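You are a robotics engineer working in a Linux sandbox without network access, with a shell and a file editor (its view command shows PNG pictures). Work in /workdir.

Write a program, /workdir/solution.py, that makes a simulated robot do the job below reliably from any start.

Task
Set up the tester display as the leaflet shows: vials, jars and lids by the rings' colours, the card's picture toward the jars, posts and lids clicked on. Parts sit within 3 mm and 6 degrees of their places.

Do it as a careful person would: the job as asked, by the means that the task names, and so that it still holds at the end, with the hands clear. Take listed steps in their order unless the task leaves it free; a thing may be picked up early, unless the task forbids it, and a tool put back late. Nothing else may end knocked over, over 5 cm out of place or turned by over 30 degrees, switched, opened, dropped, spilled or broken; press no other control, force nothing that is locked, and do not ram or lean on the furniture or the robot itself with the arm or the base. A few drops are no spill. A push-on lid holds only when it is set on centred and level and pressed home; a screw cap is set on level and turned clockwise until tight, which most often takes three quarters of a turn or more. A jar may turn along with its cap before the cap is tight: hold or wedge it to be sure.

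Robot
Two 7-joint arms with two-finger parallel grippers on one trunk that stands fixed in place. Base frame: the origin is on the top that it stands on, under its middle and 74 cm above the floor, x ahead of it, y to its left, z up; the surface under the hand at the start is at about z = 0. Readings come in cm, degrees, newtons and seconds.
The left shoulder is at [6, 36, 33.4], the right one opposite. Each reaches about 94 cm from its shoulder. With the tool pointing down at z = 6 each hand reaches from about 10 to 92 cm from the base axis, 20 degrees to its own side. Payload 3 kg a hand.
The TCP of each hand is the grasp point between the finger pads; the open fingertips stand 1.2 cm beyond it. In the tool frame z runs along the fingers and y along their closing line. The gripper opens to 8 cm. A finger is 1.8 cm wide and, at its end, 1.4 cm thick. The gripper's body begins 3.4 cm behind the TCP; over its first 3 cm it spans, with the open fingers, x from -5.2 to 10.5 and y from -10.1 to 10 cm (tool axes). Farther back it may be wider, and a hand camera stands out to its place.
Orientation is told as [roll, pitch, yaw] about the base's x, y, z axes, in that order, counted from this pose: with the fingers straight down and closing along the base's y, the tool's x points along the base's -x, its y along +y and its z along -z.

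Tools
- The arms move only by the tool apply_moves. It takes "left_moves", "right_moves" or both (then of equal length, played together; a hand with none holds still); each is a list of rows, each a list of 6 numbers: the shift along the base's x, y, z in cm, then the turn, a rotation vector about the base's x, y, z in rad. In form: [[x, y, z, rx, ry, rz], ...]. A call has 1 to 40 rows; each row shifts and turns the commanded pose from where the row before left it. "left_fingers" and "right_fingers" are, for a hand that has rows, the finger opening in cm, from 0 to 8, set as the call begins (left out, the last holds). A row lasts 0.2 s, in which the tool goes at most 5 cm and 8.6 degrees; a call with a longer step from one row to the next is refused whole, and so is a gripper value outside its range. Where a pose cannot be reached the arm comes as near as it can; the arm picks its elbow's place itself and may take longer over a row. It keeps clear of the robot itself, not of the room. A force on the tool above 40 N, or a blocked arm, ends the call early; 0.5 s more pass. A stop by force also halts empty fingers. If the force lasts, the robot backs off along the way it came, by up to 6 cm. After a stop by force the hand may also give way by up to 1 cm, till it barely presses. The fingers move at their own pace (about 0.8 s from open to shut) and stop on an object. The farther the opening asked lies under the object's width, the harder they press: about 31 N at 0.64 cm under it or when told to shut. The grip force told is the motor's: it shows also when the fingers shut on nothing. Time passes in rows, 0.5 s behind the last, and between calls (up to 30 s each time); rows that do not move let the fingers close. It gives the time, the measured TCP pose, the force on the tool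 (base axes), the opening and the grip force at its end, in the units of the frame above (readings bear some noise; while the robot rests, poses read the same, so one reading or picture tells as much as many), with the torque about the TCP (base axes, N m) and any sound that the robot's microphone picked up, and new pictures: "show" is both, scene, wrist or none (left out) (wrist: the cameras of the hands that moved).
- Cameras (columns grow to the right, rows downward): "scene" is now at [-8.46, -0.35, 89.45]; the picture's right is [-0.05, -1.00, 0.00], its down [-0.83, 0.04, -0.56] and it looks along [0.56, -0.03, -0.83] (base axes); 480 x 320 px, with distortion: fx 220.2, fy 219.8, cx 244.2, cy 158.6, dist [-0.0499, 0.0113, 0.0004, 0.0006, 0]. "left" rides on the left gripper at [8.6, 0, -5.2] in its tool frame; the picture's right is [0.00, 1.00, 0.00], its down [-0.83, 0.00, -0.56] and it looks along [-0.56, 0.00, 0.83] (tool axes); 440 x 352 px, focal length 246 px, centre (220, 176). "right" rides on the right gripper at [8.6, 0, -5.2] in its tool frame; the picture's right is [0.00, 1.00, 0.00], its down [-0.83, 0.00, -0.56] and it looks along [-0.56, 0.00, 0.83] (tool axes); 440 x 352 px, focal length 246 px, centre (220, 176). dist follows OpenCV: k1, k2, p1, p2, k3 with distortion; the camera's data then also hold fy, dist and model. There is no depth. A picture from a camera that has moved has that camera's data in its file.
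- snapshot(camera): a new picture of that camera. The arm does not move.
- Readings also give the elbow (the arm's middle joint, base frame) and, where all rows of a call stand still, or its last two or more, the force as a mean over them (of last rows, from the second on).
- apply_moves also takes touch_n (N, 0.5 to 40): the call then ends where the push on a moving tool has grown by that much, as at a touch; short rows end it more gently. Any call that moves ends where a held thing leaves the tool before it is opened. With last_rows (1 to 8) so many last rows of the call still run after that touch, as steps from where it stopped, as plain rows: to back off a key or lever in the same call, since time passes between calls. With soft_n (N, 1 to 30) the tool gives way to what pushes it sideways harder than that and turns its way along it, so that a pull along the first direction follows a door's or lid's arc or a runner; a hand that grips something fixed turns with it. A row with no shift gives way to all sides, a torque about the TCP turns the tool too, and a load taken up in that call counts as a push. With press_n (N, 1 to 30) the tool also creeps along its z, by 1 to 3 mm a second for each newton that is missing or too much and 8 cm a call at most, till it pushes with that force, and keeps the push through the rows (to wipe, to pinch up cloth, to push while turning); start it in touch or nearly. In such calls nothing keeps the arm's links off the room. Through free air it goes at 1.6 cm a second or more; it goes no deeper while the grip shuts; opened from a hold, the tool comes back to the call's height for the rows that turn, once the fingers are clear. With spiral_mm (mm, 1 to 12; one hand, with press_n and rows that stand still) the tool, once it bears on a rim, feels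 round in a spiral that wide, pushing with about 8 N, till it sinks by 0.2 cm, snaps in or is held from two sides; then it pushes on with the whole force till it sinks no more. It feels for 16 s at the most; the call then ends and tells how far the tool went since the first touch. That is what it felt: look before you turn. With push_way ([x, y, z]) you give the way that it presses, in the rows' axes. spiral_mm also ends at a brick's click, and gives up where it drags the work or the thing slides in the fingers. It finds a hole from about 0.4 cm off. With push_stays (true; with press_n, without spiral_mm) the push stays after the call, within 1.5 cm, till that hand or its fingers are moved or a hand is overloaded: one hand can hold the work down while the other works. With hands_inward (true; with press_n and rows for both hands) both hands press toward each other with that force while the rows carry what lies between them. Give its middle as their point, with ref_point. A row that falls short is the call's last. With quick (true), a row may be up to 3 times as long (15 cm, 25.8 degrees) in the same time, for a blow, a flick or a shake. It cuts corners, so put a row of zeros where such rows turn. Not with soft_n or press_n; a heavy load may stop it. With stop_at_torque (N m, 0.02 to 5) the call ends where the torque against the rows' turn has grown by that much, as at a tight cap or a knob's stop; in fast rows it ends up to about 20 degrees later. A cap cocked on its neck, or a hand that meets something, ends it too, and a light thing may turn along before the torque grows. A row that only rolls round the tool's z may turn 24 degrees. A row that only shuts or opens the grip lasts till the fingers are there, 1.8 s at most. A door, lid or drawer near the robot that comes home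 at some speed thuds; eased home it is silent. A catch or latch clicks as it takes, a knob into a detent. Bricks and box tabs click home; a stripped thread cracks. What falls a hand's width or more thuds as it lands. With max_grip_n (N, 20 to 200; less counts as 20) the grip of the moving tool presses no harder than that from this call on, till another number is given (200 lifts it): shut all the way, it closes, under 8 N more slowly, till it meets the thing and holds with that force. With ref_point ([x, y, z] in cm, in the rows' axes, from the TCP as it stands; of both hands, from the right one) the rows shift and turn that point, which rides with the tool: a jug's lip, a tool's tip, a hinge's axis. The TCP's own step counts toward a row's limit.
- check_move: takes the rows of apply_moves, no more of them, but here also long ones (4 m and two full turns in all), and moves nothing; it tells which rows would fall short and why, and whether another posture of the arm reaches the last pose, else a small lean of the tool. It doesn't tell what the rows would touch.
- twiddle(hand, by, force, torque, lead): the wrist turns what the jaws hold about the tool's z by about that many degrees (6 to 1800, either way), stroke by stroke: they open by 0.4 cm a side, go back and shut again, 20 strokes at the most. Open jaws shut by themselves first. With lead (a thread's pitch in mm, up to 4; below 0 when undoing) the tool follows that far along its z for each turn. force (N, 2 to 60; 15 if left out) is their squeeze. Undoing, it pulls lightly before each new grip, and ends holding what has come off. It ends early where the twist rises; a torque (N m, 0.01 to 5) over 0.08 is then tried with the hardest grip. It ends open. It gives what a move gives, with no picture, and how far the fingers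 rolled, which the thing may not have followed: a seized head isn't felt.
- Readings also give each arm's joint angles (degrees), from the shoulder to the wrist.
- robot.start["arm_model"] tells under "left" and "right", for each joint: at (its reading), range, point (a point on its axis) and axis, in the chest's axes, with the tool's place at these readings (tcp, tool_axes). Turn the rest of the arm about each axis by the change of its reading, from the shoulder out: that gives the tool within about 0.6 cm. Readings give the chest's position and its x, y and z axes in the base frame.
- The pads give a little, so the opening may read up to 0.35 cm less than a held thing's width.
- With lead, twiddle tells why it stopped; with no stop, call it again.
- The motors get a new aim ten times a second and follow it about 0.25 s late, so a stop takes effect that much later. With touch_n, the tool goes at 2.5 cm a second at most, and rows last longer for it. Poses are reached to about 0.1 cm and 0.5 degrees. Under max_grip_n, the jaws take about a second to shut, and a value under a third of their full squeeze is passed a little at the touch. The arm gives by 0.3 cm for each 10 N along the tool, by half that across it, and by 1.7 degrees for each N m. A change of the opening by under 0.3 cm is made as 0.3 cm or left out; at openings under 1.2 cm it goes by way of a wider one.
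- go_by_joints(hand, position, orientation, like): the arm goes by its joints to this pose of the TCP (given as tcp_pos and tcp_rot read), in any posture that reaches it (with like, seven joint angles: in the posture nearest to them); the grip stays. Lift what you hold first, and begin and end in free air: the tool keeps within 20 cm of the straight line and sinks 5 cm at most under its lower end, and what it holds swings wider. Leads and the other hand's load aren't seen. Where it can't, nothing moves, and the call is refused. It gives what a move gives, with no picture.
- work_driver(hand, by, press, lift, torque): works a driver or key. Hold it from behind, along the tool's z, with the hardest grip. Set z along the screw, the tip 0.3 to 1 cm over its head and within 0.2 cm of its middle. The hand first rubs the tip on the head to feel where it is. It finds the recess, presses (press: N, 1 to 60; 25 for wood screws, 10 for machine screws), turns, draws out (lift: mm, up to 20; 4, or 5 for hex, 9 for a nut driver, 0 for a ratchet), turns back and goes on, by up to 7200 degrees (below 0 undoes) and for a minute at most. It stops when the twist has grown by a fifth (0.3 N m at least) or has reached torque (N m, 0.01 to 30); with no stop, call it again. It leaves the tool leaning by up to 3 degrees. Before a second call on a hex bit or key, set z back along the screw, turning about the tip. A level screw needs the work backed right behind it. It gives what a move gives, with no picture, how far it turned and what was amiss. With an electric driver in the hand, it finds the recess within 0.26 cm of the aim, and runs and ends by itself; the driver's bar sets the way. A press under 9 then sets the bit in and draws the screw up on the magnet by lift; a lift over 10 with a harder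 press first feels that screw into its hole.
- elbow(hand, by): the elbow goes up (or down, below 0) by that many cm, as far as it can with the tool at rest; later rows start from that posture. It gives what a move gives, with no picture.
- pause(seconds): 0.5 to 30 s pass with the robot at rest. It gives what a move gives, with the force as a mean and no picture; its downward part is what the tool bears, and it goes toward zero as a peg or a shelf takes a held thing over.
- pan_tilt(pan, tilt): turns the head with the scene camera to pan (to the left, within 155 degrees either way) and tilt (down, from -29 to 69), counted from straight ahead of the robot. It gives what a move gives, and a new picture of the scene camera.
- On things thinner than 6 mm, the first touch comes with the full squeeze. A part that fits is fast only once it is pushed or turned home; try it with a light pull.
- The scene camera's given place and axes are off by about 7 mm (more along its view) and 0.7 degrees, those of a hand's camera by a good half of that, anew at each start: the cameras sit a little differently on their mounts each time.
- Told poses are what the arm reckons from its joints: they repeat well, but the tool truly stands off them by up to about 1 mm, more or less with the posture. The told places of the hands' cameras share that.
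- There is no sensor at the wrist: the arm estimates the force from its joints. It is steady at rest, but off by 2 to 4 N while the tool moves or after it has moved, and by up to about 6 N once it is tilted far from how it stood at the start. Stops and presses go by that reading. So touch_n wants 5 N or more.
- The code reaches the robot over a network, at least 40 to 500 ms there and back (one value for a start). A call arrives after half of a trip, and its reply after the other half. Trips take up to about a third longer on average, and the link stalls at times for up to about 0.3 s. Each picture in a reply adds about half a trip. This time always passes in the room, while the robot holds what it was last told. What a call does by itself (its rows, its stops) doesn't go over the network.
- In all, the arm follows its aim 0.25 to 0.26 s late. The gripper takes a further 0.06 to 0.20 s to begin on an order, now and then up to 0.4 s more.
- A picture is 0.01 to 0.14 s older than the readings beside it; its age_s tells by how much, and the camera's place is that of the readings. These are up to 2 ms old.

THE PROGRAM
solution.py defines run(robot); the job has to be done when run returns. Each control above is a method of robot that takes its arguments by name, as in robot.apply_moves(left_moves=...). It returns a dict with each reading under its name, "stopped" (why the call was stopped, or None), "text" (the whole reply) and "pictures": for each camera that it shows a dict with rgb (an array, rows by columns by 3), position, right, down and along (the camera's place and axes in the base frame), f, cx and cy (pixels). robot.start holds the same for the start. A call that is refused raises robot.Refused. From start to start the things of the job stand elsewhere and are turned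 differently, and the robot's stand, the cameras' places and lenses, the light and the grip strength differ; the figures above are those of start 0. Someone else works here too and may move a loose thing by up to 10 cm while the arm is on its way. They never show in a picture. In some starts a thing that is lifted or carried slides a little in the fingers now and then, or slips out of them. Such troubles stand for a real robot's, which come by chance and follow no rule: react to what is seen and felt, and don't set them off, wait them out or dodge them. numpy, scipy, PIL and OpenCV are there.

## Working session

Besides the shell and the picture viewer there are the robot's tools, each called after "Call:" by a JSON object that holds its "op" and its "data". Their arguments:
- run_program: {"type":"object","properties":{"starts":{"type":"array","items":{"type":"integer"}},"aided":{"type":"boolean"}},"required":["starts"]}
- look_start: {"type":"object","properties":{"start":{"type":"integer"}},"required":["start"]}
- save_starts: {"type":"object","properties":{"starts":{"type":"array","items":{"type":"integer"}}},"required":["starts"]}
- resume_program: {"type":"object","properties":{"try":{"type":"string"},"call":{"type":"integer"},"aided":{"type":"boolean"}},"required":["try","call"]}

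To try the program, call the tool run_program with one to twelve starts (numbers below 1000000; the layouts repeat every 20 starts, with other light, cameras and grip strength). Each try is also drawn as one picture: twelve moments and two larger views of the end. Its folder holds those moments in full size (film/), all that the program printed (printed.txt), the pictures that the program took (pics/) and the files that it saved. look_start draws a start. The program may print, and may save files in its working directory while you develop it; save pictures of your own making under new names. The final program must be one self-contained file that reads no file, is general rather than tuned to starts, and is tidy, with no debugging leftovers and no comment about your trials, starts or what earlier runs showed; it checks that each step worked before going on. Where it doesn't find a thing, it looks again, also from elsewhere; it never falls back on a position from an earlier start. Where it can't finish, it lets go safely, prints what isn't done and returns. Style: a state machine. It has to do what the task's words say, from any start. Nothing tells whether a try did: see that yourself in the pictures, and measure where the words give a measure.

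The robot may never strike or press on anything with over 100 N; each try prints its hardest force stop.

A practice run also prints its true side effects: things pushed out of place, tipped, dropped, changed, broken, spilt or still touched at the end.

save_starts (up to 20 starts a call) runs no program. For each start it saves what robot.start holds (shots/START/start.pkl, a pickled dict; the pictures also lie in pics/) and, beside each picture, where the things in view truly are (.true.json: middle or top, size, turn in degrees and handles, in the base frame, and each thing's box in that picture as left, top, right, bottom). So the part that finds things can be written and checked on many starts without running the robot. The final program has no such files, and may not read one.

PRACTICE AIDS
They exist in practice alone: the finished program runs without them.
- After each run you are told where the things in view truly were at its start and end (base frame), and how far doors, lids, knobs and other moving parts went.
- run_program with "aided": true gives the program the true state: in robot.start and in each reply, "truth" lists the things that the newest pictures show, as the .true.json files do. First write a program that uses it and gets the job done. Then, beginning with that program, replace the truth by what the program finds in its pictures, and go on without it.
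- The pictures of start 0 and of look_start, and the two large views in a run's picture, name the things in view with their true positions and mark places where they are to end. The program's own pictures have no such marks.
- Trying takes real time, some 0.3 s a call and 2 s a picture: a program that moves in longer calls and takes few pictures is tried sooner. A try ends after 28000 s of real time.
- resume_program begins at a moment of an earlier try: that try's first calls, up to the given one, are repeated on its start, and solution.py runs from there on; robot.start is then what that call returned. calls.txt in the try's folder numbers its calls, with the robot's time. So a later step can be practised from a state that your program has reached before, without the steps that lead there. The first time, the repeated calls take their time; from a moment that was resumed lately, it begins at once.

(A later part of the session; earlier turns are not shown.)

View /workdir/runs/055_start143/film.png

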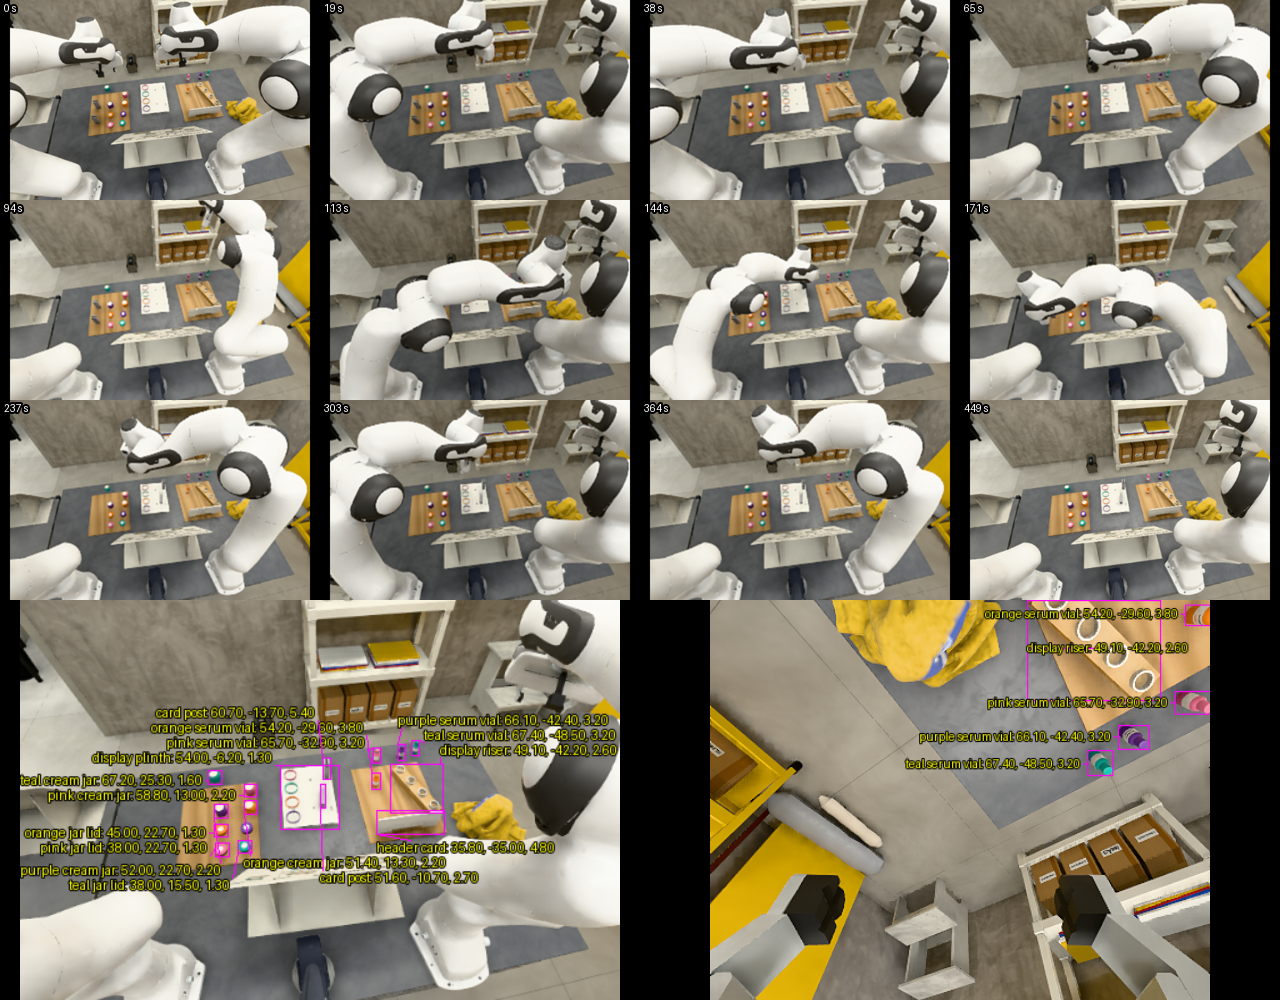

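```bash
cd /workdir && cat dev/p2_parts.py dev/p6_plan.py
```

```text
# ------------------------------------------------------------------------ the kit and the hand

COLOURS = ("pink", "teal", "orange", "purple")
BOARD_TOP = 0.6                     # the parts stand on the table or on boards this thick
PLINTH_TOP, RISER_TOP, SLOT_FLOOR, JAR_SHOULDER = 1.4, 2.8, 6.2, 2.4
COLUMNS = (-8.7, -2.9, 2.9, 8.7)    # rings and collars, along the plinth
RING_ROW, RISER_ROW, POST_ROW, POST_SPAN = -5.5, 1.4, 7.1, 7.0


def both_ways(half):
    return -half, half


def plinth_shape(ring_colours):
    solids = [Box("white", both_ways(12.2), both_ways(8.8), (0.4, PLINTH_TOP - 0.02))]
    for x, colour in zip(COLUMNS, ring_colours):
        solids += [Tube(colour, 2.25, z, bore, (x, RING_ROW)) for z, bore in (((PLINTH_TOP, 2.03), 1.99), ((2.03, 2.17), 2.16))]
    for side in (-1, 1):
        solids.append(Tube("steel", 0.37, (PLINTH_TOP, 2.55), at=(side * 5.8, RISER_ROW)))
        for offset in (-0.6, 0.6):
            solids.append(Tube("steel", 0.22, (PLINTH_TOP, 2.33), at=(side * POST_SPAN + offset, POST_ROW)))
    return Shape(solids)


def post_shape(slot="shade", top="grey"):
    """A bar with a slot across its upper end, wider at the mouth."""
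    solids = [Box("grey", both_ways(1.3), both_ways(0.9), (0, SLOT_FLOOR - 0.01)),
              Box(slot, both_ways(1.295), both_ways(0.245), (SLOT_FLOOR - 0.02, SLOT_FLOOR))]
    for side in (-1, 1):
        for paint, half, inner, outer, z in (("grey", 1.3, 0.25, 0.9, (SLOT_FLOOR - 0.02, 7.74)),
                                             ("grey", 1.3, 0.41, 0.9, (7.73, 7.995)),
                                             (slot, 1.295, 0.245, 0.41, (SLOT_FLOOR, 7.75)),
                                             (top, 1.295, 0.413, 0.897, (7.99, 8.0))):
            solids.append(Box(paint, both_ways(half), sorted((side * inner, side * outer)), z))
    return Shape(solids, 180)


SHADED_POST = post_shape("black", "black")      # as it looks under the hand that holds it
POST_ON_WHITE = Shape([Box("black", both_ways(1.3), both_ways(0.9), (0, 8.0))], 180)        # and against the plinth


def riser_shape():
    collars = [Tube("white", 1.47, (RISER_TOP, 4.0), bore=1.24, at=(x, 0)) for x in COLUMNS]
    return Shape([Box("wood", both_ways(10.8), both_ways(2.2), (0, RISER_TOP)), *collars], 180)


def card_shape():
    """The picture is on the side of -y; the back is plain."""
    return Shape([Box("white", both_ways(10.0), (-0.19, 0.2), (0, 8.4)),
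                  Box("print", both_ways(9.99), (-0.2, -0.18), (2.4, 8.39)),
                  Box("pale", both_ways(9.99), (-0.2, -0.18), (0.005, 2.4))])


RIMS = {    # thin white lines on top of a part, as (x, y, weight); a negative weight marks where a line must have ended
    "riser": np.array([(x + 1.35 * np.cos(angle), 1.35 * np.sin(angle), 1) for x in COLUMNS for angle in np.arange(0, 6.2, 0.2)]),
    "card": np.array([(x, 0, 1 if abs(x) < 10 else -1) for x in spread(13.0, 0.2)])}


def holder_shape():
    return Shape([Box("wood", both_ways(5.0), both_ways(1.0), (0, 1.0))])


def vial_shape(colour):
    return Shape([Tube(colour, 1.1, (0, 1.7)), Tube("white", 1.12, (1.7, 3.58)), Tube(colour, 1.1, (3.58, 4.0)),
                  Tube(colour, 0.95, (4.0, 4.25)), Tube(colour, 0.75, (4.25, 6.28))], 0)


def jar_shape(colour):
    return Shape([Tube(colour, 1.9, (0, JAR_SHOULDER)), Tube(colour, 1.52, (JAR_SHOULDER, 3.08)),
                  Tube("white", 1.38, (3.08, 3.11))], 0)


def lid_shape(colour):
    return Shape([Tube(colour, 1.9, (0, 1.15), bore=1.6), Tube(colour, 1.83, (0.95, 1.29)), Tube("white", 0.91, (1.29, 1.31)),
                  Tube(f"dark {colour}", 1.61, (0.01, 0.95), bore=1.59)], 0)


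def leaflet_shape():
    """The leaflet on its stand, facing -y."""
    sheet = Slanted(Box("white", both_ways(20.8), (0, 30.0), (-0.2, 0)), pose_of(axes=turn("x", 60)))
    return Shape([sheet, Box("white", both_ways(20.8), (0, 19.0), (0, 0.2))])


def fingers_shape(opening):
    solids = []
    for side in (-1, 1):
        for paint, half, inner, outer, z in (("black", 0.9, 0.0, 1.4, (-0.8, 1.2)), ("steel", 0.95, 0.3, 2.0, (-1.7, -0.8)),
                                             ("steel", 1.05, 0.9, 2.7, (-3.7, -1.7))):
            y = sorted((side * (opening / 2 + inner), side * (opening / 2 + outer)))
            solids.append(Box(paint, both_ways(half), y, z))
    return Shape(solids)


HAND_BODY = Shape([
    Box("white", both_ways(2.1), both_ways(10.3), (-7.0, -3.6)),
    Box("white", both_ways(3.1), both_ways(10.3), (-10.5, -7.0)),
    Box("grey", (-5.25, -2.0), both_ways(1.7), (-8.0, -4.2)),
    Box("grey", (7.5, 11.2), both_ways(1.6), (-8.0, -4.2)),
    Box("grey", (2.0, 7.5), both_ways(0.7), (-10.0, -6.4)),
    Tube("white", 9.0, (-15.0, -10.5)),
    Tube("white", 5.5, (-30.0, -15.0))])
SHOULDER = Shape([Tube("white", 9.5, (0, 10.0)), Tube("white", 12.0, (10.0, 43.0))])      # with room to turn
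NECK = Shape([Tube("black", 6.5, (0, 28.0)), Tube("black", 5.0, (28.0, 70.0), at=(-5.0, 0))])
CAMERA_IN_TOOL = pose_of((8.6, 0, -5.2), np.array([[0, 1, 0], [-0.828, 0, -0.5608], [-0.5608, 0, 0.828]]).T)


# --------------------------------------------------------------------------------- planning


@dataclass(frozen=True)
class Grip:
    """Where the TCP is in the part's frame, how the hand is turned there, and the width it spans."""
    z: float
    width: float
    x: float = 0.0
    heading: float = 0.0
    lean: float = 0.0
    aside: float = 0.0      # how far the TCP is off the part's axis, toward the side that the hand leans to
    cost: float = 0.0

    @property
    def pose(self):
        leaning = pose_of((-np.sign(self.lean) * self.aside, 0, 0), tool_axes(0, self.lean))
        return upright(self.x, 0, self.z, self.heading) @ leaning


def lying_grips(heights, width, aside, heading=0, leans=(48, -70, 43, -76, 55, 90, -90)):
    """Grips for a part that lies: from the side of its top, or else from straight above."""
    return [Grip(z, width, 0, heading, lean, aside, 1.0 + 0.1 * rank + 0.2 * place)
            for place, z in enumerate(heights) for rank, lean in enumerate(leans)]


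GRIPS = {
    "post": [Grip(6.0, 1.8), Grip(6.0, 2.6, heading=90, cost=0.4), Grip(6.4, 1.8, lean=15, cost=0.6),
             *(Grip(6.2, 1.8, lean=lean, cost=0.8) for lean in both_ways(30)),
             *lying_grips([6.0], 1.8, 0.35), *lying_grips([6.0], 2.6, 0.72, heading=90)],
    "riser": [Grip(2.8, 4.4), *(Grip(4.3, 2.94, x, heading=90, cost=1.5) for x in both_ways(2.9)),
              *(Grip(4.45, 2.94, x, heading=90, lean=lean, cost=4.0) for x in both_ways(2.9) for lean in both_ways(20))],
    "card": [Grip(7.2, 0.4), Grip(7.2, 0.4, heading=180)],
    "vial": [Grip(3.6, 2.2, lean=10), Grip(5.6, 1.44, lean=10, cost=0.6), Grip(3.9, 2.2, lean=-38, cost=0.9),
             *lying_grips([3.3, 4.0], 2.2, 0.55)],
    "jar": [Grip(2.35, 3.74, lean=8), Grip(2.45, 3.74, lean=16, cost=0.4), Grip(2.35, 3.74, cost=0.4),
            Grip(0.4, 3.74, lean=188), Grip(0.3, 3.74, lean=196, cost=0.4), Grip(0.4, 3.74, lean=180, cost=0.4),
            *lying_grips([2.6], 3.74, 0.6, leans=(-60, 33)), *lying_grips([1.4], 3.74, 0.6, leans=(90, -90, 120, -120))],
    "lid": [Grip(1.5, 3.76, lean=8), Grip(1.6, 3.76, lean=16, cost=0.4), Grip(1.45, 3.76, cost=0.4),
            Grip(-0.2, 3.76, lean=188), Grip(-0.3, 3.76, lean=196, cost=0.4), Grip(-0.15, 3.76, lean=180, cost=0.4),
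            *(Grip(0.1, 3.76, lean=lean, aside=0.5, cost=1.0) for lean in (-150, 150, -135, 135)),
            *lying_grips([1.7], 3.76, 0.3, leans=(33, -55)), *lying_grips([0.9], 3.76, 0.6, leans=(90, -90))]}
SINKS = {"post": 0.93, "riser": 1.15, "card": 1.8, "vial": 1.2, "jar": 0.77, "lid": 0.7}    # how deep each goes in
CLICKS = ("post", "lid")
WIDE_PLAY, CLOSE_PLAY = 1.3, 0.6    # by how much the fingers open beyond a part's width
MOST_SLIDE = 3.5                    # how far a part can slide in the fingers and still be held
MEETING = (54.0, 0.0, 38.0)         # where an overturned part passes from hand to hand
TAKINGS = {"jar": Grip(2.35, 3.74), "lid": Grip(1.5, 3.76)}     # and how it is taken there


@dataclass
class Plan:
    arm: Arm
    grip: Grip
    opening: float
    pick: np.ndarray        # tool poses
    place: np.ndarray
    cost: float


def clearance(shapes, tool, bodies, enough=2.0):
    """The least gap between shapes that ride on the tool and the bodies."""
    return min([enough] + [gap_between(shape, tool @ hold, *body, enough) for shape, hold in shapes for body in bodies])


def hand_shapes(opening):
    return [(HAND_BODY, np.eye(4)), (fingers_shape(opening), np.eye(4))]


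def stance_cost(arm, tool, hand, bodies):
    """How awkward it is to have the hand at a pose: inf if it touches something or is out of reach."""
    lowest = [apply(tool, shape.skin)[:, 2].min() for shape, _ in hand]
    if lowest[0] < BOARD_TOP + 0.2 or lowest[1] < 0.05:
        return np.inf
    postures = [arm.solve(shifted(tool, lift * UP)) for lift in (0, 8)]
    if any(joints is None for joints in postures):
        return np.inf
    gap = clearance(hand, tool, bodies)
    elbow, wrist = arm.forward(postures[0])[2][[3, 5]]
    forearm = np.linspace(elbow, wrist, 6)
    gap = min([gap] + [shape.distance(apply(inverse(pose), forearm)) - 7.5 for shape, pose in bodies if shape.radius > 15])
    if gap < 0.15:
        return np.inf
    return 1.5 * max(0.0, 1.3 - gap) ** 2 + max(0.0, 1 - min(map(arm.leeway, postures)) / 25) ** 2


def cheapest(options, cost_of, limit=np.inf):
    """Of (least cost, option) pairs, the one whose full cost is lowest and under the limit."""
    best = limit, None
    for least, option in sorted(options, key=lambda entry: entry[0]):
        if least >= best[0] - 0.02:
            break
        cost = least + cost_of(option)
        if cost < best[0]:
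            best = cost, option
    return best


def shyness(thing, tool):
    """The cost of going about a step in the same way as when it went wrong."""
    return sum(1.5 * ramp(abs(wrap(heading_of(tool) - heading_of(old))), 60, 10)
               for old in thing.shunned if np.linalg.norm((tool - old)[:2, 3]) < 12)


def tools_for(thing, pose, hold):
    """The tool poses that put a thing at a pose, or at one that looks the same, with the hand above it."""
    tools = [pose @ upright(0, 0, 0, spin) @ inverse(hold) for spin in range(0, 360, thing.shape.symmetry or 15)]
    return [tool for tool in tools if abs(tool[2, 1]) < 0.45 and tool[2, 2] < -0.2]


def needs_hand_over(thing, end, hold):
    """Whether a thing that is to stand upright is held by its underside."""
    return thing.kind in TAKINGS and min(hold[2, 2], end[2, 2]) > 0.6


def plan_hand_over(giver, hold, taking):
    """The cost, and the tool poses at which one hand holds out a part and the other takes it by its top."""
    part, hand = pose_of(MEETING, turn("x", 90 * np.sign(giver.shoulder[1]))), hand_shapes(taking.width + WIDE_PLAY)
    options = [(0, (part @ upright(0, 0, 0, spin) @ inverse(hold), part @ upright(0, 0, 0, spin + across) @ taking.pose))
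               for spin in range(45, 360, 90) for across in (90, -90)]
    return cheapest(options, lambda tools: stance_cost(giver, tools[0], hand, [])
                    + stance_cost(giver.other, tools[1], hand, [(shape, tools[0]) for shape, _ in hand]))


def plan_place(world, arm, thing, end, hold, width):
    """The cost and the tool pose for setting a thing down at a pose; the camera best looks from the display's front."""
    if needs_hand_over(thing, end, hold):
        cost, tools = plan_hand_over(arm, hold, TAKINGS[thing.kind])
        return cost, tools and tools[0]
    front, hand, bodies = yaw_of(world.plinth.pose) + 90, hand_shapes(width + CLOSE_PLAY), world.bodies(thing)
    options = [(0.3 * abs(wrap(heading_of(tool) - front)) / 90 * (not thing.shape.symmetry)
                + 5 * abs(tool[2, 1]) + shyness(thing, tool), tool) for tool in tools_for(thing, end, hold)]
    return cheapest(options, lambda tool: stance_cost(arm, tool, hand, bodies))


def plan_pick(world, arm, thing, start, grip, place, limit):
    """The cost, and the tool pose and opening, for taking a thing with little turning of the wrist till `place`."""
    wrist, sense, middle = arm.solve(place)[6], np.sign(arm.axes[6, 2]), arm.limits[6].mean()
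    hands, bodies = {play: hand_shapes(grip.width + play) for play in (WIDE_PLAY, CLOSE_PLAY)}, world.bodies(thing)
    options = []
    for tool in tools_for(thing, start, inverse(grip.pose)):
        angle = wrist + sense * (arm.bearing_of(place) - heading_of(place) + heading_of(tool) - arm.bearing_of(tool))
        cost = 0.4 * abs(wrap(angle - middle) + middle - wrist) / 180 + 2 * abs(tool[2, 1]) + shyness(thing, tool)
        options += [(cost + 2.0 * (play == CLOSE_PLAY), (tool, play)) for play in hands]
    return cheapest(options, lambda option: stance_cost(arm, option[0], hands[option[1]], bodies), limit)


def plan_transfer(world, arms, thing, start, end, places=None):
    """The best hand and grip for taking a thing from one pose to another, or None.

    `places` keeps the ways of setting it down for further calls with the same end.
    """
    best, places = None, {} if places is None else places
    for grip in GRIPS[thing.kind]:
        for arm in sorted(arms, key=lambda arm: np.linalg.norm(arm.shoulder - start[:3, 3])):
            least, limit = grip.cost + np.linalg.norm(arm.shoulder - start[:3, 3]) / 100, best.cost if best else np.inf
            if least >= limit or not tools_for(thing, start, inverse(grip.pose)):
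                continue
            if (arm, grip) not in places:
                places[arm, grip] = plan_place(world, arm, thing, end, inverse(grip.pose), grip.width)
            place_cost, place = places[arm, grip]
            if place is not None:
                pick_cost, pick = plan_pick(world, arm, thing, start, grip, place, limit - least - place_cost)
                if pick is not None:
                    best = Plan(arm, grip, grip.width + pick[1], pick[0], place, least + place_cost + pick_cost)
    return best


def plan_detour(world, arms, thing, spots):
    """A pose at one of the spots, stood up if need be, from which a thing can go on to its seat; or None."""
    rest, bodies, places = thing.resting_pose(), world.bodies(thing), {}
    lies = tilt_of(rest) > 45
    settling = np.radians(wrap(tilt_of(rest), 90)) * unit(np.cross(rest[:3, 2], UP))
    settled = pose_of(axes=nudged(rest, [0, 0, 0, *settling])[:3, :3])
    settled = shifted(settled, -np.append(apply(settled, thing.shape.middle)[:2], apply(settled, thing.shape.skin)[:, 2].min()))

    def awkwardness(spot):
        room = min([9.0] + [shape.distance(apply(inverse(pose), spot[None])) for shape, pose in bodies])
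        return np.linalg.norm(spot - thing.middle) / 10 - room

    def first_leg(pose):
        plan = plan_transfer(world, arms, thing, rest, pose)
        return plan.cost / 4 if plan else np.inf

    tried, best = [], (np.inf, None)
    for spot in sorted(spots, key=awkwardness):
        if len(tried) < 12 and best[0] > 2.0 and all(np.linalg.norm(spot - other) > 5 for other in tried):
            tried.append(spot)
            poses = [upright(*spot, yaw) @ stance for stance in ([np.eye(4), settled] if lies else [settled])
                     for yaw in (range(0, 360, 30) if thing.shape.symmetry or lies else [0])]
            onward = [(plan_transfer(world, arms, thing, pose, thing.seat_pose(), places), pose) for pose in poses
                      if clearance([(thing.shape, np.eye(4))], pose, bodies) > 1.0]
            better = cheapest([(plan.cost, pose) for plan, pose in onward if plan], first_leg, best[0])
            best = best if better[1] is None else better
    return best[1]


def plan_look(world, arms, point, distance, lean, headings):
    """The hand and tool pose from which a camera sees a point, given (cost, heading) pairs."""
    options = []
    for cost, heading in headings:
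        for more in (0, 15, 30):
            axes = tool_axes(heading, lean + more)
            tool = pose_of(point - axes @ apply(CAMERA_IN_TOOL, (0, -0.08 * distance, distance)), axes)
            options += [(cost + more / 10 + np.linalg.norm(arm.shoulder - point) / 50, (arm, tool)) for arm in arms]
    hand, bodies = hand_shapes(8), world.bodies()
    return cheapest(options, lambda option: 3 * stance_cost(*option, hand, bodies))[1]


def plan_peek(world, arm, view, tried):
    """A tool pose near the first one tried from which the camera should see the plinth past the held part; or None."""
    plinth, hand, bodies = world.plinth, hand_shapes(arm.gap), world.bodies(world.plinth, arm.held)

    def cost_of(tool):
        ahead = copy(view)
        ahead.pose = tool @ inverse(arm.pose) @ view.pose
        in_hand = [(fingers_shape(arm.gap), tool), (arm.held.shape, tool @ arm.hold)]
        in_view = visible_outline(ahead, plinth.shape, plinth.pose, in_hand + bodies)[1]
        return stance_cost(arm, tool, hand, bodies) + 10 * max(0.0, 0.5 - in_view)

    heading = heading_of(tried[0])
    tools = [pose_of(tried[0][:3, 3] + turn("z", heading) @ step, axes)
             for step in product((0, -9, 9), (0, -9, 9), (0, 8)) for axes in (tried[0][:3, :3], tool_axes(heading))]
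    return cheapest([(arm.miss(tool) / 20, tool) for tool in tools if all(apart(tool, old) > 4 for old in tried)], cost_of)[1]


def plan_opening(arm, width, bodies):
    """The widest opening for which the fingers have room where they are."""
    openings = width + CLOSE_PLAY + 0.5 * np.arange(5)
    room = np.minimum.accumulate([clearance(hand_shapes(opening)[1:], arm.pose, bodies, 0.55) for opening in openings])
    return openings[room > room[0] - 0.05][-1]


def plan_route(arm, goal, bodies):
    """The lowest height at which the hand and its load, even if that slides, can cross to above a goal."""
    load = [(arm.held.shape, shifted(arm.hold, (0, 0, slide))) for slide in (0, MOST_SLIDE) if arm.held]
    shapes = hand_shapes(arm.gap) + load
    height, bodies = goal[2, 3], [body for body in bodies if body[0] not in (SHOULDER, NECK)]
    for tool in arm.line(arm.pose, goal, 2.0, 8.0):
        hangs = tool[2, 3] - min(apply(tool @ hold, shape.skin)[:, 2].min() for shape, hold in shapes)
        height = max(height, hangs + BOARD_TOP + 2.0)
        while height < FLYING_HEIGHT and clearance(shapes, raised(tool, height), bodies, 1.5) < 1.5:
            height += 1.0
    return height
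```

```bash
cd /workdir && sed -n 1,300p dev/p7_job.py
```

```text
# -------------------------------------------------------------------------------------- job

MOST_TRIES = 10                     # troubles with one part before it is given up
HOVERS = (2.5, 0.9)                 # a held part is measured this far above its seat's rim


class Job:
    """The state machine: each state is a method that returns the next one."""

    def __init__(self, robot):
        self.robot = robot
        self.arms = [Arm(robot, name) for name in ("left", "right")]
        self.arms[1].other, self.arms[0].other = self.arms
        self.arm = self.world = self.part = self.plan = None
        self.goal = None            # the tool's pose with the part in its seat
        self.stopover = None        # where the part is set down first, if it cannot go straight to its seat
        self.origin = None          # the poses of the tool and the part when that was taken
        self.setbacks = self.fumbles = 0        # troubles in all, and since the part was taken
        self.ready = self.inspected = False

    def run(self):
        state = self.survey_table
        while state:
            try:
                state = state()
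            except (Trouble, self.robot.Refused) as trouble:
                print(f"{state.__name__} ({self.part or 'table'}): {trouble}")
                self.setbacks += 1
                state = self.recover if self.setbacks < 60 else self.finish if state != self.finish else None

    # Helpers

    def use(self, arm):
        for other in self.arms:
            if other is not arm:
                other.park()
        self.arm = arm

    def scene_view(self):
        self.use(None)
        picture = self.robot.snapshot(camera="scene")["pictures"]["scene"]
        rgb = np.asarray(picture["rgb"])
        return View(picture, white_balance(rgb[len(rgb) // 3:, rgb.shape[1] // 4:-rgb.shape[1] // 4]))

    def go_to_look(self, point, distance, lean, headings, arms=None):
        """Brings a hand's camera to where it sees a point; tells whether any can get there."""
        choice = plan_look(self.world, arms or self.arms, point, distance, lean, headings)
        if choice:
            self.use(choice[0])
            self.arm.fly(choice[1])
            self.arm.glide(choice[1], fingers=8)
        return bool(choice)

    def go_to_look_down(self, point, wanted):
        """As `go_to_look`, from high up and with a heading near the wanted one."""
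        return self.go_to_look(point, 38, -18, [(abs(wrap(heading - wanted)) / 180, heading) for heading in range(-180, 180, 30)])

    def holds_part(self):
        return self.arm.gap > 0.5 * self.plan.grip.width

    def take_hold(self, pose):
        """Notes that the fingers have shut on the part at a pose. They centre it and square it up between them."""
        arm, planned = self.arm, inverse(self.plan.grip.pose)
        off, swing = twist_between(planned, inverse(arm.pose) @ pose), 0.4 if tilt_of(pose) < 0.1 else 1.5
        arm.held, arm.hold = self.part, nudged(planned, off * [1, 0, 1, 0, 1, 0])
        self.part.believe(arm.pose @ arm.hold, covariance_of((0.1, 0.05, 0.15, 0.3, swing, 0.3), arm.pose[:3, :3]))

    def check_hold(self):
        if not self.holds_part():
            raise Trouble("it has slipped out of the fingers")

    def end_of(self, part):
        return part.seat_pose() if self.stopover is None else self.stopover

    def plan_for(self, part, arms):
        return plan_transfer(self.world, arms, part, part.resting_pose(), self.end_of(part))

    def track_part(self, view):
        """Brings the part's pose up to date, and those of the loose parts around it."""
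        part, world = self.part, self.world
        world.update(view, but=part)
        if not part.score or not world.follow(view, part, careful=True) or world.is_twin(part, part.pose):
            part.score = 0.0
            raise Trouble("it is not where it was")

    def locate_base(self, view, base):
        """Measures the plinth afresh in a view, then what stands between it and a seat; tells whether any shows."""
        world = self.world
        if base is world.plinth:
            match = world.match(view, base)
            if match.in_view > 0.15 and match.quality < LIKELY:
                match = world.find(view, base, base.middle, 12.0)
            below = False
        else:
            below = self.locate_base(view, base.base)
            match = world.match(view, base, SEATED if below else STANDING)
        seen = match.in_view > 0.15 and match.quality > LIKELY and np.trace(match.covariance[:2, :2]) < 0.4 ** 2
        if seen:
            world.carry_along(base, match.pose)
        return seen or below

    def locate_held(self, view):
        """Measures how the part sits in the fingers, in which it may have slid or swung."""
        arm, part = self.arm, self.part
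        if part.kind == "card":
            return
        shape, others = SHADED_POST if part.kind == "post" else part.shape, self.world.bodies(part)
        doubt = covariance_of((0.3, 0.1, 0.4, 0.6, 4, 0.6), arm.pose[:3, :3])
        match = fit(view, shape, part.pose, doubt, others)
        if match.quality < 0.75:
            starts = [shifted(arm.pose @ pose_of((x, 0, 0), turn("y", swing)) @ inverse(self.plan.grip.pose), -drop * UP)
                      for x in (0, -0.4, 0.4) for drop in (0, 0.4, 0.9, 1.5, 2.1, 2.7) for swing in (0, -10, 10)]
            matches = [fit(view, shape, pose, doubt, others, (8, 5, 3, 2, 1.5)) for pose in starts]
            moved = max(matches, key=lambda match: match.score)
            match = moved if moved.quality > max(0.68, match.quality + 0.2) else match
        if match.quality > SURE:
            match.pose = shape.nearest_alike(match.pose, part.pose)
            part.observe(match)
            arm.hold = inverse(arm.pose) @ part.pose

    def has_gone_in(self):
        sink = SINKS[self.part.kind]
        return self.part.pose[2, 3] - self.part.seat_pose()[2, 3] < max(0.6 * sink, sink - 0.45)

    def cross_over(self, goal):
        """Takes the hand and its load up and over to above a pose."""
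        arm = self.arm
        height = plan_route(arm, goal, self.world.bodies(arm.held))
        for pose in (raised(arm.aim, max(height, arm.aim[2, 3])), raised(goal, height)):
            if arm.miss(pose) > 0.3:
                arm.glide(pose, step=3.0)
                self.check_hold()

    def let_go(self):
        """Opens the fingers and draws them off the part."""
        arm, part = self.arm, self.arm.held
        arm.open_to(plan_opening(arm, self.plan.grip.width, self.world.bodies(part)))
        arm.held = None
        arm.rise(apply(part.pose, part.shape.skin)[:, 2].max() + 7.0, step=2.0)

    def set_down(self, tool, rest):
        """Sets the held part down on the table or a board, where it comes to the pose `rest`."""
        self.part.tries += 1
        above = shifted(tool, (MOST_SLIDE + 1) * UP)
        self.cross_over(above)
        self.arm.lower(above)
        if not self.arm.touch_down(shifted(tool, -1.0 * UP)):
            raise Trouble("there is nothing under it to stand on")
        self.let_go()
        self.part.believe(rest, LOOSE)
        return self.choose_part

    def look_at_seat(self, view, part):
        """Measures a part that should be in its seat; None if the view does not show it there."""
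        match = self.world.match(view, part, covariance_of((0.3, 0.3, 0.2, 2, 2, 3)))
        if part.kind == "card" and shows_picture(view, match.pose) is False:
            match = fit(view, part.shape, match.pose @ upright(0, 0, 0, 180), SEATED, self.world.bodies(part))
        return match if match.quality > LIKELY and match.in_view > 0.35 else None

    # Getting ready

    def survey_table(self):
        """Finds the plinth and what is in the way, with the head's camera."""
        plinth, leaflet = plinth_shape(COLOURS).core, leaflet_shape()
        for pan, tilt in ((None, None), (0, 56), (20, 52), (-20, 52), (0, 66)):
            if pan is not None:
                self.robot.pan_tilt(pan=pan, tilt=tilt)
            scene = self.scene_view()
            found, stand = best_match(scene, plinth, (45, 0), 45), best_match(scene, leaflet, (25, 0), 45)
            if min(found.score, stand.score) > 0.72:
                break
        if found.score < SURE:
            raise Trouble("the plinth is not in sight")
        fixtures = [(SHOULDER, upright(*arm.shoulder[:2], 0)) for arm in self.arms] + [(NECK, np.eye(4))]
        fixtures += clutter_in(scene, found.pose[:2, 3])
        if stand.score > SURE:
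            fixtures.append((leaflet, stand.pose))
        self.world = World(fixtures)
        self.world.plinth.pose, self.world.plinth.score = found.pose, found.score
        return self.calibrate_cameras

    def calibrate_cameras(self):
        """Each hand looks at the plinth from several sides: that gives its camera's true place and the rings' colours."""
        world, plinth = self.world, self.world.plinth
        for arm in self.arms:
            pictures = []
            for heading, distance, lean in ((0, 34, -12), (110, 26, 0), (-125, 28, -25), (-40, 20, 8)):
                headings = [(abs(off) / 40, heading + off + 30 * self.setbacks) for off in range(-60, 61, 20)]
                if self.go_to_look(plinth.middle, distance, lean, headings, [arm]):
                    pictures.append((arm.picture(), arm.pose))
            if len(pictures) < 3:
                continue
            arm.gains = white_balance(np.hstack([picture["rgb"] for picture, _ in pictures]))
            views = [arm.view(picture) for picture, _ in pictures]
            for view, (_, pose) in zip(views, pictures):
                view.blockers = [(fingers_shape(8), pose)]
            matches = [best_match(view, plinth.shape.core, plinth.middle, 12.0) for view in views]
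            seen = [(view, plinth.shape.core.nearest_alike(match.pose, plinth.pose))
                    for view, match in zip(views, matches) if match.score > SURE]
            if len(seen) < 2:
                raise Trouble(f"the {arm.name} camera does not see the plinth")
            poses = [pose for _, pose in seen]
            if not world.parts:
                flip, colours = read_rings(seen)
                poses = [pose @ upright(0, 0, 0, flip) for pose in poses]
                plinth.shape = plinth_shape(colours)
                world.list_parts(colours)
            arm.mount, plinth.pose = calibrate(views, plinth.shape, poses)
        if not world.parts:
            raise Trouble("no hand gets a look at the plinth")
        self.ready = True
        return self.find_parts

    def find_parts(self):
        """Looks for the missing parts: where they were last seen, then all over the work area."""
        world = self.world

        def spots():
            yield from [part.middle * [1, 1, 0] for part in world.parts if not part.score and part.pose is not None]
            yield from world.places_to_search(self.scene_view())

        for count, spot in enumerate(spots()):
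            if self.go_to_look_down(spot, 50 * (count + self.setbacks)):
                view = self.arm.view()
                world.update(view)
                world.scan(view, spot, 27.0)
            if all(part.score > (CERTAIN if count < 4 and self.part in (None, part) else SURE)
                   for part in world.parts if not part.placed and part.tries < MOST_TRIES):
                break
        for part in world.parts:
            part.tries += 0 if part.score else MOST_TRIES // 2
        world.footing += [part.middle[:2] for part in world.parts if part.score > CERTAIN]
        return self.choose_part

    # One part

    def choose_part(self):
        """The next part in the leaflet's order; of equals one that has fallen, else the easiest."""
        self.stopover, due = None, [part for part in self.world.parts if not part.placed]
        if not due:
            return self.inspect_display
        due = [part for part in due if part.kind == due[0].kind and part.tries < MOST_TRIES]
        if not due:
            return self.finish
        for part in due:
            self.part = part
            if not part.score:
                return self.find_parts
            if part.is_seated(part.pose) and (part.clicked or part.kind not in CLICKS):
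                return self.verify
        plans = [(self.plan_for(part, self.arms), part) for part in due]
        costs = [plan.cost - 100 * (part.dropped or tilt_of(part.pose) > 45) if plan else 100 + part.tries
                 for plan, part in plans]
        self.part = due[int(np.argmin(costs))]
        fallen_post = self.part.kind == "post" and tilt_of(self.part.pose) > 45
        return self.size_up if self.part.kind in ("riser", "card") or fallen_post else self.approach

    def size_up(self):
        """Looks at a long part from its side, which shows both its ends, the card's picture and the post's slot."""
        part, world = self.part, self.world
        length = part.pose[:3, 2 if tilt_of(part.pose) > 45 else 0]
        bearing = np.degrees(np.arctan2(length[1], length[0]))
        headings = [(abs(off) / 30 + 0.3 * (side == (90 if part.tries % 2 else -90)), bearing + side + off)
                    for side in (90, -90) for off in range(-45, 46, 15)]
        if not self.go_to_look(part.middle, 27, {"riser": -15, "card": 0, "post": 8}[part.kind], headings):
            part.score = 0.0
            raise Trouble("no hand gets a look at it")
        view = self.arm.view()
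        world.update(view, but=part)
        if not world.discover(view, part, part.middle, 12.0):
            part.score = 0.0
            raise Trouble("it is not where it was")
        if part.kind == "card":
            facing = shows_picture(view, part.pose)
            if facing is None:
                raise Trouble("its faces are not in view")
            part.pose = part.pose @ upright(0, 0, 0, 0 if facing else 180)
        return self.approach

    def find_stopover(self):
        """Looks for a bare spot for a part that cannot go straight to its seat, or for a loose one in its way."""
        part, world = self.part, self.world
        middle = (part.middle + 10 * unit(world.plinth.middle - part.middle)) * [1, 1, 0]
        if not self.go_to_look_down(middle, 70 * self.setbacks):
            raise Trouble("no hand gets a look at it")
        view = self.arm.view()
        self.track_part(view)
        if self.plan_for(part, self.arms):
            return self.approach
        beside = [other for other in world.parts if other.score and other.colour and not other.placed and other is not part
                  and np.linalg.norm(other.middle - part.middle) < part.shape.radius + 4.5]
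        for thing in [part, *sorted(beside, key=lambda other: np.linalg.norm(other.middle - part.middle))]:
            spots = bare_spots(view, world.footing, middle, 24.0, np.hypot(*np.sort(thing.shape.half)[1:]))
            spots = [spot for spot in spots if thing is part or np.linalg.norm(spot - part.middle) > 12]
            self.stopover = plan_detour(world, self.arms, thing, spots)
            if self.stopover is not None:
                self.part = thing
                return self.approach
```

```bash
cd /workdir && sed -n 300,576p dev/p7_job.py
```

```text
                return self.approach
        raise Trouble("no grip is free and in reach")

    def approach(self):
        """Comes down over the part in two stages, looking at each, and follows it if it is being moved."""
        part, world = self.part, self.world
        for stage, above in enumerate((10.0, 2.2, 2.2, 2.2, 2.2)):
            plan = self.plan_for(part, [self.arm] if stage else self.arms)
            if plan is None:
                if self.stopover is None and part.kind != "card" and part.tries < MOST_TRIES:
                    part.tries += stage > 0
                    return self.find_stopover
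                raise Trouble("no grip is free and in reach")
            self.use(plan.arm)
            self.plan, arm, expected = plan, plan.arm, part.pose
            pose = raised(plan.pick, apply(part.pose, part.shape.skin)[:, 2].max() + above)
            if not stage:
                backed = shifted(pose, -8 * pose[:3, 2] * [1, 1, 0])        # a camera that leans far looks over the part
                leans_far = (pose @ CAMERA_IN_TOOL)[2, 2] > -0.55
                if leans_far and np.isfinite(stance_cost(arm, backed, hand_shapes(8), world.bodies())):
                    pose = backed
                arm.fly(pose)
                arm.glide(pose, fingers=8)
            else:
                level = raised(pose, arm.pose[2, 3])
                if arm.miss(level) > 2.0:
                    height = plan_route(arm, level, world.bodies())
                    arm.rise(height)
                    arm.glide(raised(pose, height))
                arm.glide(pose, step=1.5, fingers=plan.opening)
            self.track_part(arm.view())
            shift = part.shape.separation(expected, part.pose)
            if shift > 2.5 and part.kind in ("riser", "card"):
                raise Trouble("it has been moved")
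            if stage and shift < 0.4:
                return self.grasp
        raise Trouble("it does not stay in place")

    def grasp(self):
        """Goes down round the part, shuts the fingers, lifts it a little and checks that it is held."""
        arm, part, grip = self.arm, self.part, self.plan.grip
        rest = part.shape.nearest_alike(part.resting_pose(), self.plan.pick @ inverse(grip.pose))
        pick = rest @ grip.pose
        if arm.miss(raised(pick, arm.pose[2, 3])) > 0.25:
            arm.glide(raised(pick, arm.aim[2, 3]))
        if arm.touch_down(pick, newtons=9, step=0.5) and arm.pose[2, 3] > pick[2, 3] + 0.6:
            raise Trouble("the fingers met something on the way down")
        if not arm.shut_on(grip.width):
            raise Trouble(f"the fingers stand at {arm.gap:.2f} cm and have no hold on it")
        if part.kind == "card" and not part.dropped:
            self.world.fixtures.append((holder_shape(), rest))
        self.take_hold(rest)
        self.origin, self.fumbles, part.clicked = (arm.pose, part.pose), 0, False
        arm.glide(shifted(arm.aim, 3.0 * UP), step=1.0)
        self.check_hold()
        return self.carry

    def hand_over(self):
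        """Holds out an overturned jar or lid, and has the other hand take it by its top."""
        giver, taker, part, taking = self.arm, self.arm.other, self.part, TAKINGS[self.part.kind]
        tools = plan_hand_over(giver, giver.hold, taking)[1]
        place = plan_place(self.world, taker, part, self.end_of(part), inverse(taking.pose), taking.width)[1]
        if tools is None or place is None:
            return self.put_back
        grip = inverse(tools[0] @ giver.hold) @ tools[1]
        giver.fly(tools[0])
        self.check_hold()
        self.locate_held(giver.view())
        taker.fly(backed_off(part.pose @ grip, 12))
        taker.glide(backed_off(part.pose @ grip, 4), fingers=taking.width + 2 * WIDE_PLAY)
        taken = not taker.touch_down(part.pose @ grip, newtons=9, step=0.5) and taker.shut_on(taking.width)
        if taken:
            giver.held, self.arm, self.plan.grip = None, taker, taking
            self.take_hold(part.shape.nearest_alike(part.pose, taker.pose @ inverse(taking.pose)))
            self.origin = place, place @ taker.hold
        self.arm.other.open_to(8)
        self.arm.other.glide(backed_off(self.arm.other.pose, 12), step=2.0)
        self.arm.other.park()
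        self.check_hold()
        if not taken:
            raise Trouble("the other hand does not get hold of it")
        taker.fly(place)
        self.check_hold()
        return self.carry

    def carry(self):
        """Takes the part to above its seat, or sets it down at its stopover."""
        arm, part, end = self.arm, self.part, self.end_of(self.part)
        if needs_hand_over(part, end, arm.hold):
            return self.hand_over
        place = plan_place(self.world, arm, part, end, arm.hold, self.plan.grip.width)[1]
        if place is None:
            return self.put_back
        if self.stopover is not None:
            return self.set_down(place, end)
        self.cross_over(shifted(place, (SINKS[part.kind] + HOVERS[0]) * UP))
        return self.align

    def align(self):
        """Comes down over the seat in stages; at each, one picture measures both the held part and its seat."""
        arm, part, located, tried = self.arm, self.part, False, []
        for _ in range(7):
            view = arm.view()
            self.locate_held(view)
            located |= self.locate_base(view, part.base)
            if not located:
                tried.append(arm.pose)
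                peek = plan_peek(self.world, arm, view, tried)
                if peek is None:
                    break
                self.cross_over(peek)
                arm.lower(peek)
                continue
            self.goal = part.seat_pose() @ inverse(arm.hold)
            high, low = (shifted(self.goal, (SINKS[part.kind] + above) * UP) for above in HOVERS)
            if arm.miss(low) < 0.5:
                return self.insert
            hover = high if arm.pose[2, 3] > high[2, 3] + 4.0 else low
            if arm.miss(raised(hover, arm.pose[2, 3])) > 1.0:
                if np.isinf(stance_cost(arm, self.goal, hand_shapes(arm.gap), self.world.bodies(part))):
                    return self.carry
                self.cross_over(hover)
            arm.lower(hover)
            self.check_hold()
        raise Trouble("it cannot be brought over its seat" if located else "the display is not seen where it stood")

    def insert(self):
        """Lowers the part until it touches, feels for the seat if it is on the rim, and checks the depth."""
        arm, is_card = self.arm, self.part.kind == "card"
        arm.heard_click = False
        for aside in (0, 0.2, -0.2, 0.4, -0.4) if is_card else (0,):        # a spiral would wedge the card
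            goal = shifted(self.goal, aside * self.goal[:3, 1])
            near = shifted(goal, (SINKS[self.part.kind] + 0.45) * UP)
            arm.glide(near)
            lag = 0.7 * (near - arm.pose)[:3, 3] * [1, 1, 0]        # the joints stop a little short of their aim
            arm.glide(shifted(near, lag - 0.15 * UP))
            arm.touch_down(shifted(goal, lag - 0.3 * UP))
            self.check_hold()
            if self.has_gone_in():
                break
        if not self.has_gone_in() and not is_card:
            arm.press(10, 0.2, spiral_mm=3)
            arm.press(2, 0.6)
            self.check_hold()
        if not self.has_gone_in():
            raise Trouble("it stands on the rim of its seat")
        return self.press if self.part.kind in CLICKS else self.release

    def press(self):
        """Presses a post or lid home, harder each time, until it clicks."""
        arm = self.arm
        for newtons in (11, 17, 22, 27, 30):
            if not arm.heard_click:
                arm.press(newtons, 1.2)
        arm.press(2, 0.8)
        self.part.clicked = arm.heard_click
        if not self.part.clicked:
            raise Trouble("it does not click")
        return self.release

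    def release(self):
        self.let_go()
        return self.verify

    def verify(self):
        """Checks in a picture that the part sits where it should, if need be from the display's front."""
        part, front = self.part, yaw_of(self.world.plinth.pose) + 90
        part.placed, part.pose, seen = True, part.seat_pose(), None
        at_hand = part.kind != "card" and self.arm and np.linalg.norm(self.arm.pose[:3, 3] - part.middle) < 15
        for side in (None, 0, 40, -40)[not at_hand:]:
            if side is not None:
                headings = [(abs(off) / 30, front + side + off) for off in range(-45, 46, 15)]
                if not self.go_to_look(part.middle, 25, -10, headings):
                    continue
            view = self.arm.view()
            match = self.locate_base(view, part.base) and self.look_at_seat(view, part)
            along = match and part.off_centre(match.pose)
            if along and part.is_seated(match.pose @ upright(-along, 0, 0)):
                part.placed, part.pose = False, part.seat_pose() @ upright(along, 0, 0)
                return self.centre_card
            if match and part.is_seated(match.pose):
                part.pose, part.dropped = part.base.pose @ part.seat, False
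                print(f"{part}: set")
                return self.choose_part
            seen = match or seen
        part.placed, part.dropped, part.score = False, True, 0.0
        if seen:
            part.observe(seen)
        raise Trouble("it does not sit in its place")

    def centre_card(self):
        """Nothing stops the card sideways: takes it by its top edge and slides it along the slots to the middle."""
        arm, part = self.arm, self.part
        plan = self.plan_for(part, [arm])
        if plan is None:
            raise Trouble("no grip is free and in reach")
        above = shifted(plan.pick, 4 * UP)
        arm.fly(above)
        arm.glide(above, fingers=plan.opening)
        arm.lower(plan.pick)
        if not arm.shut_on(plan.grip.width):
            raise Trouble("the fingers have no hold on it")
        goal = (arm.pose + plan.place - plan.pick)[:3, 3]
        for _ in range(2):
            arm.glide(shifted(arm.aim, goal - arm.pose[:3, 3]))
        arm.open_to(plan.opening)
        arm.rise(above[2, 3], step=2.0)
        part.pose, part.tries = part.seat_pose(), part.tries + 1
        return self.choose_part

    # When something goes wrong, and the end

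    def recover(self):
        """Clears the hand and begins the step anew, unless the part is still held."""
        if not self.ready:
            return self.survey_table if self.setbacks < 4 else self.finish
        arm, part = self.arm, self.part
        if part:
            part.tries += 1
            part.shunned += (arm.pose,) if arm else ()
        if arm and arm.held:
            arm.play(STILL)
            if self.holds_part():
                self.fumbles += 1
                return self.draw_back
            arm.held, part.dropped, part.score, part.shunned = None, True, 0.0, ()
        if arm and not arm.parked:
            arm.open_to(arm.gap + CLOSE_PLAY)
            arm.rise(FLYING_HEIGHT, step=2.0)
        return self.choose_part

    def draw_back(self):
        """Lifts the held part clear and looks again; after a second trouble it is set down, to be taken anew."""
        arm = self.arm
        if self.fumbles > 5:
            arm.touch_down(raised(arm.pose, 0.0))
            self.let_go()
            return self.choose_part
        arm.rise(PARTS_HEIGHT, step=1.0)
        view = arm.view()
        self.locate_held(view)
        self.locate_base(view, self.part.base)
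        return self.carry if self.fumbles < 2 and self.stopover is None else self.put_back

    def put_back(self):
        """Sets the held part down where it was taken from."""
        return self.set_down(*self.origin)

    def inspect_display(self):
        """Looks the display over from the front; a part on top that no view bears out is verified anew."""
        world, self.part = self.world, None
        if self.inspected:
            return self.finish
        self.inspected, bases = True, [part.base for part in world.parts if part.placed]
        doubtful = [part for part in world.parts if part.placed and part not in bases and part.kind != "post"]
        for side in (20, -20):
            headings = [(abs(off) / 30, yaw_of(world.plinth.pose) + 90 + side + off) for off in range(-45, 46, 15)]
            if doubtful and self.go_to_look(apply(world.plinth.pose, (0, 0, 6)), 30, 0, headings):
                view = self.arm.view()
                if self.locate_base(view, world.plinth):
                    matches = [self.look_at_seat(view, part) for part in doubtful]
                    doubtful = [part for part, match in zip(doubtful, matches)
                                if not (match and part.is_seated(match.pose)) or part.off_centre(match.pose)]
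        for part in doubtful:
            part.placed = False
        return self.choose_part

    def finish(self):
        if self.arm and self.arm.held:
            self.put_back()
        self.use(None)
        undone = [str(part) for part in self.world.parts if not part.placed] if self.ready else ["everything"]
        print(f"Not done: {', '.join(undone)}" if undone else "The display is set up.")


def run(robot):
    Job(robot).run()
```

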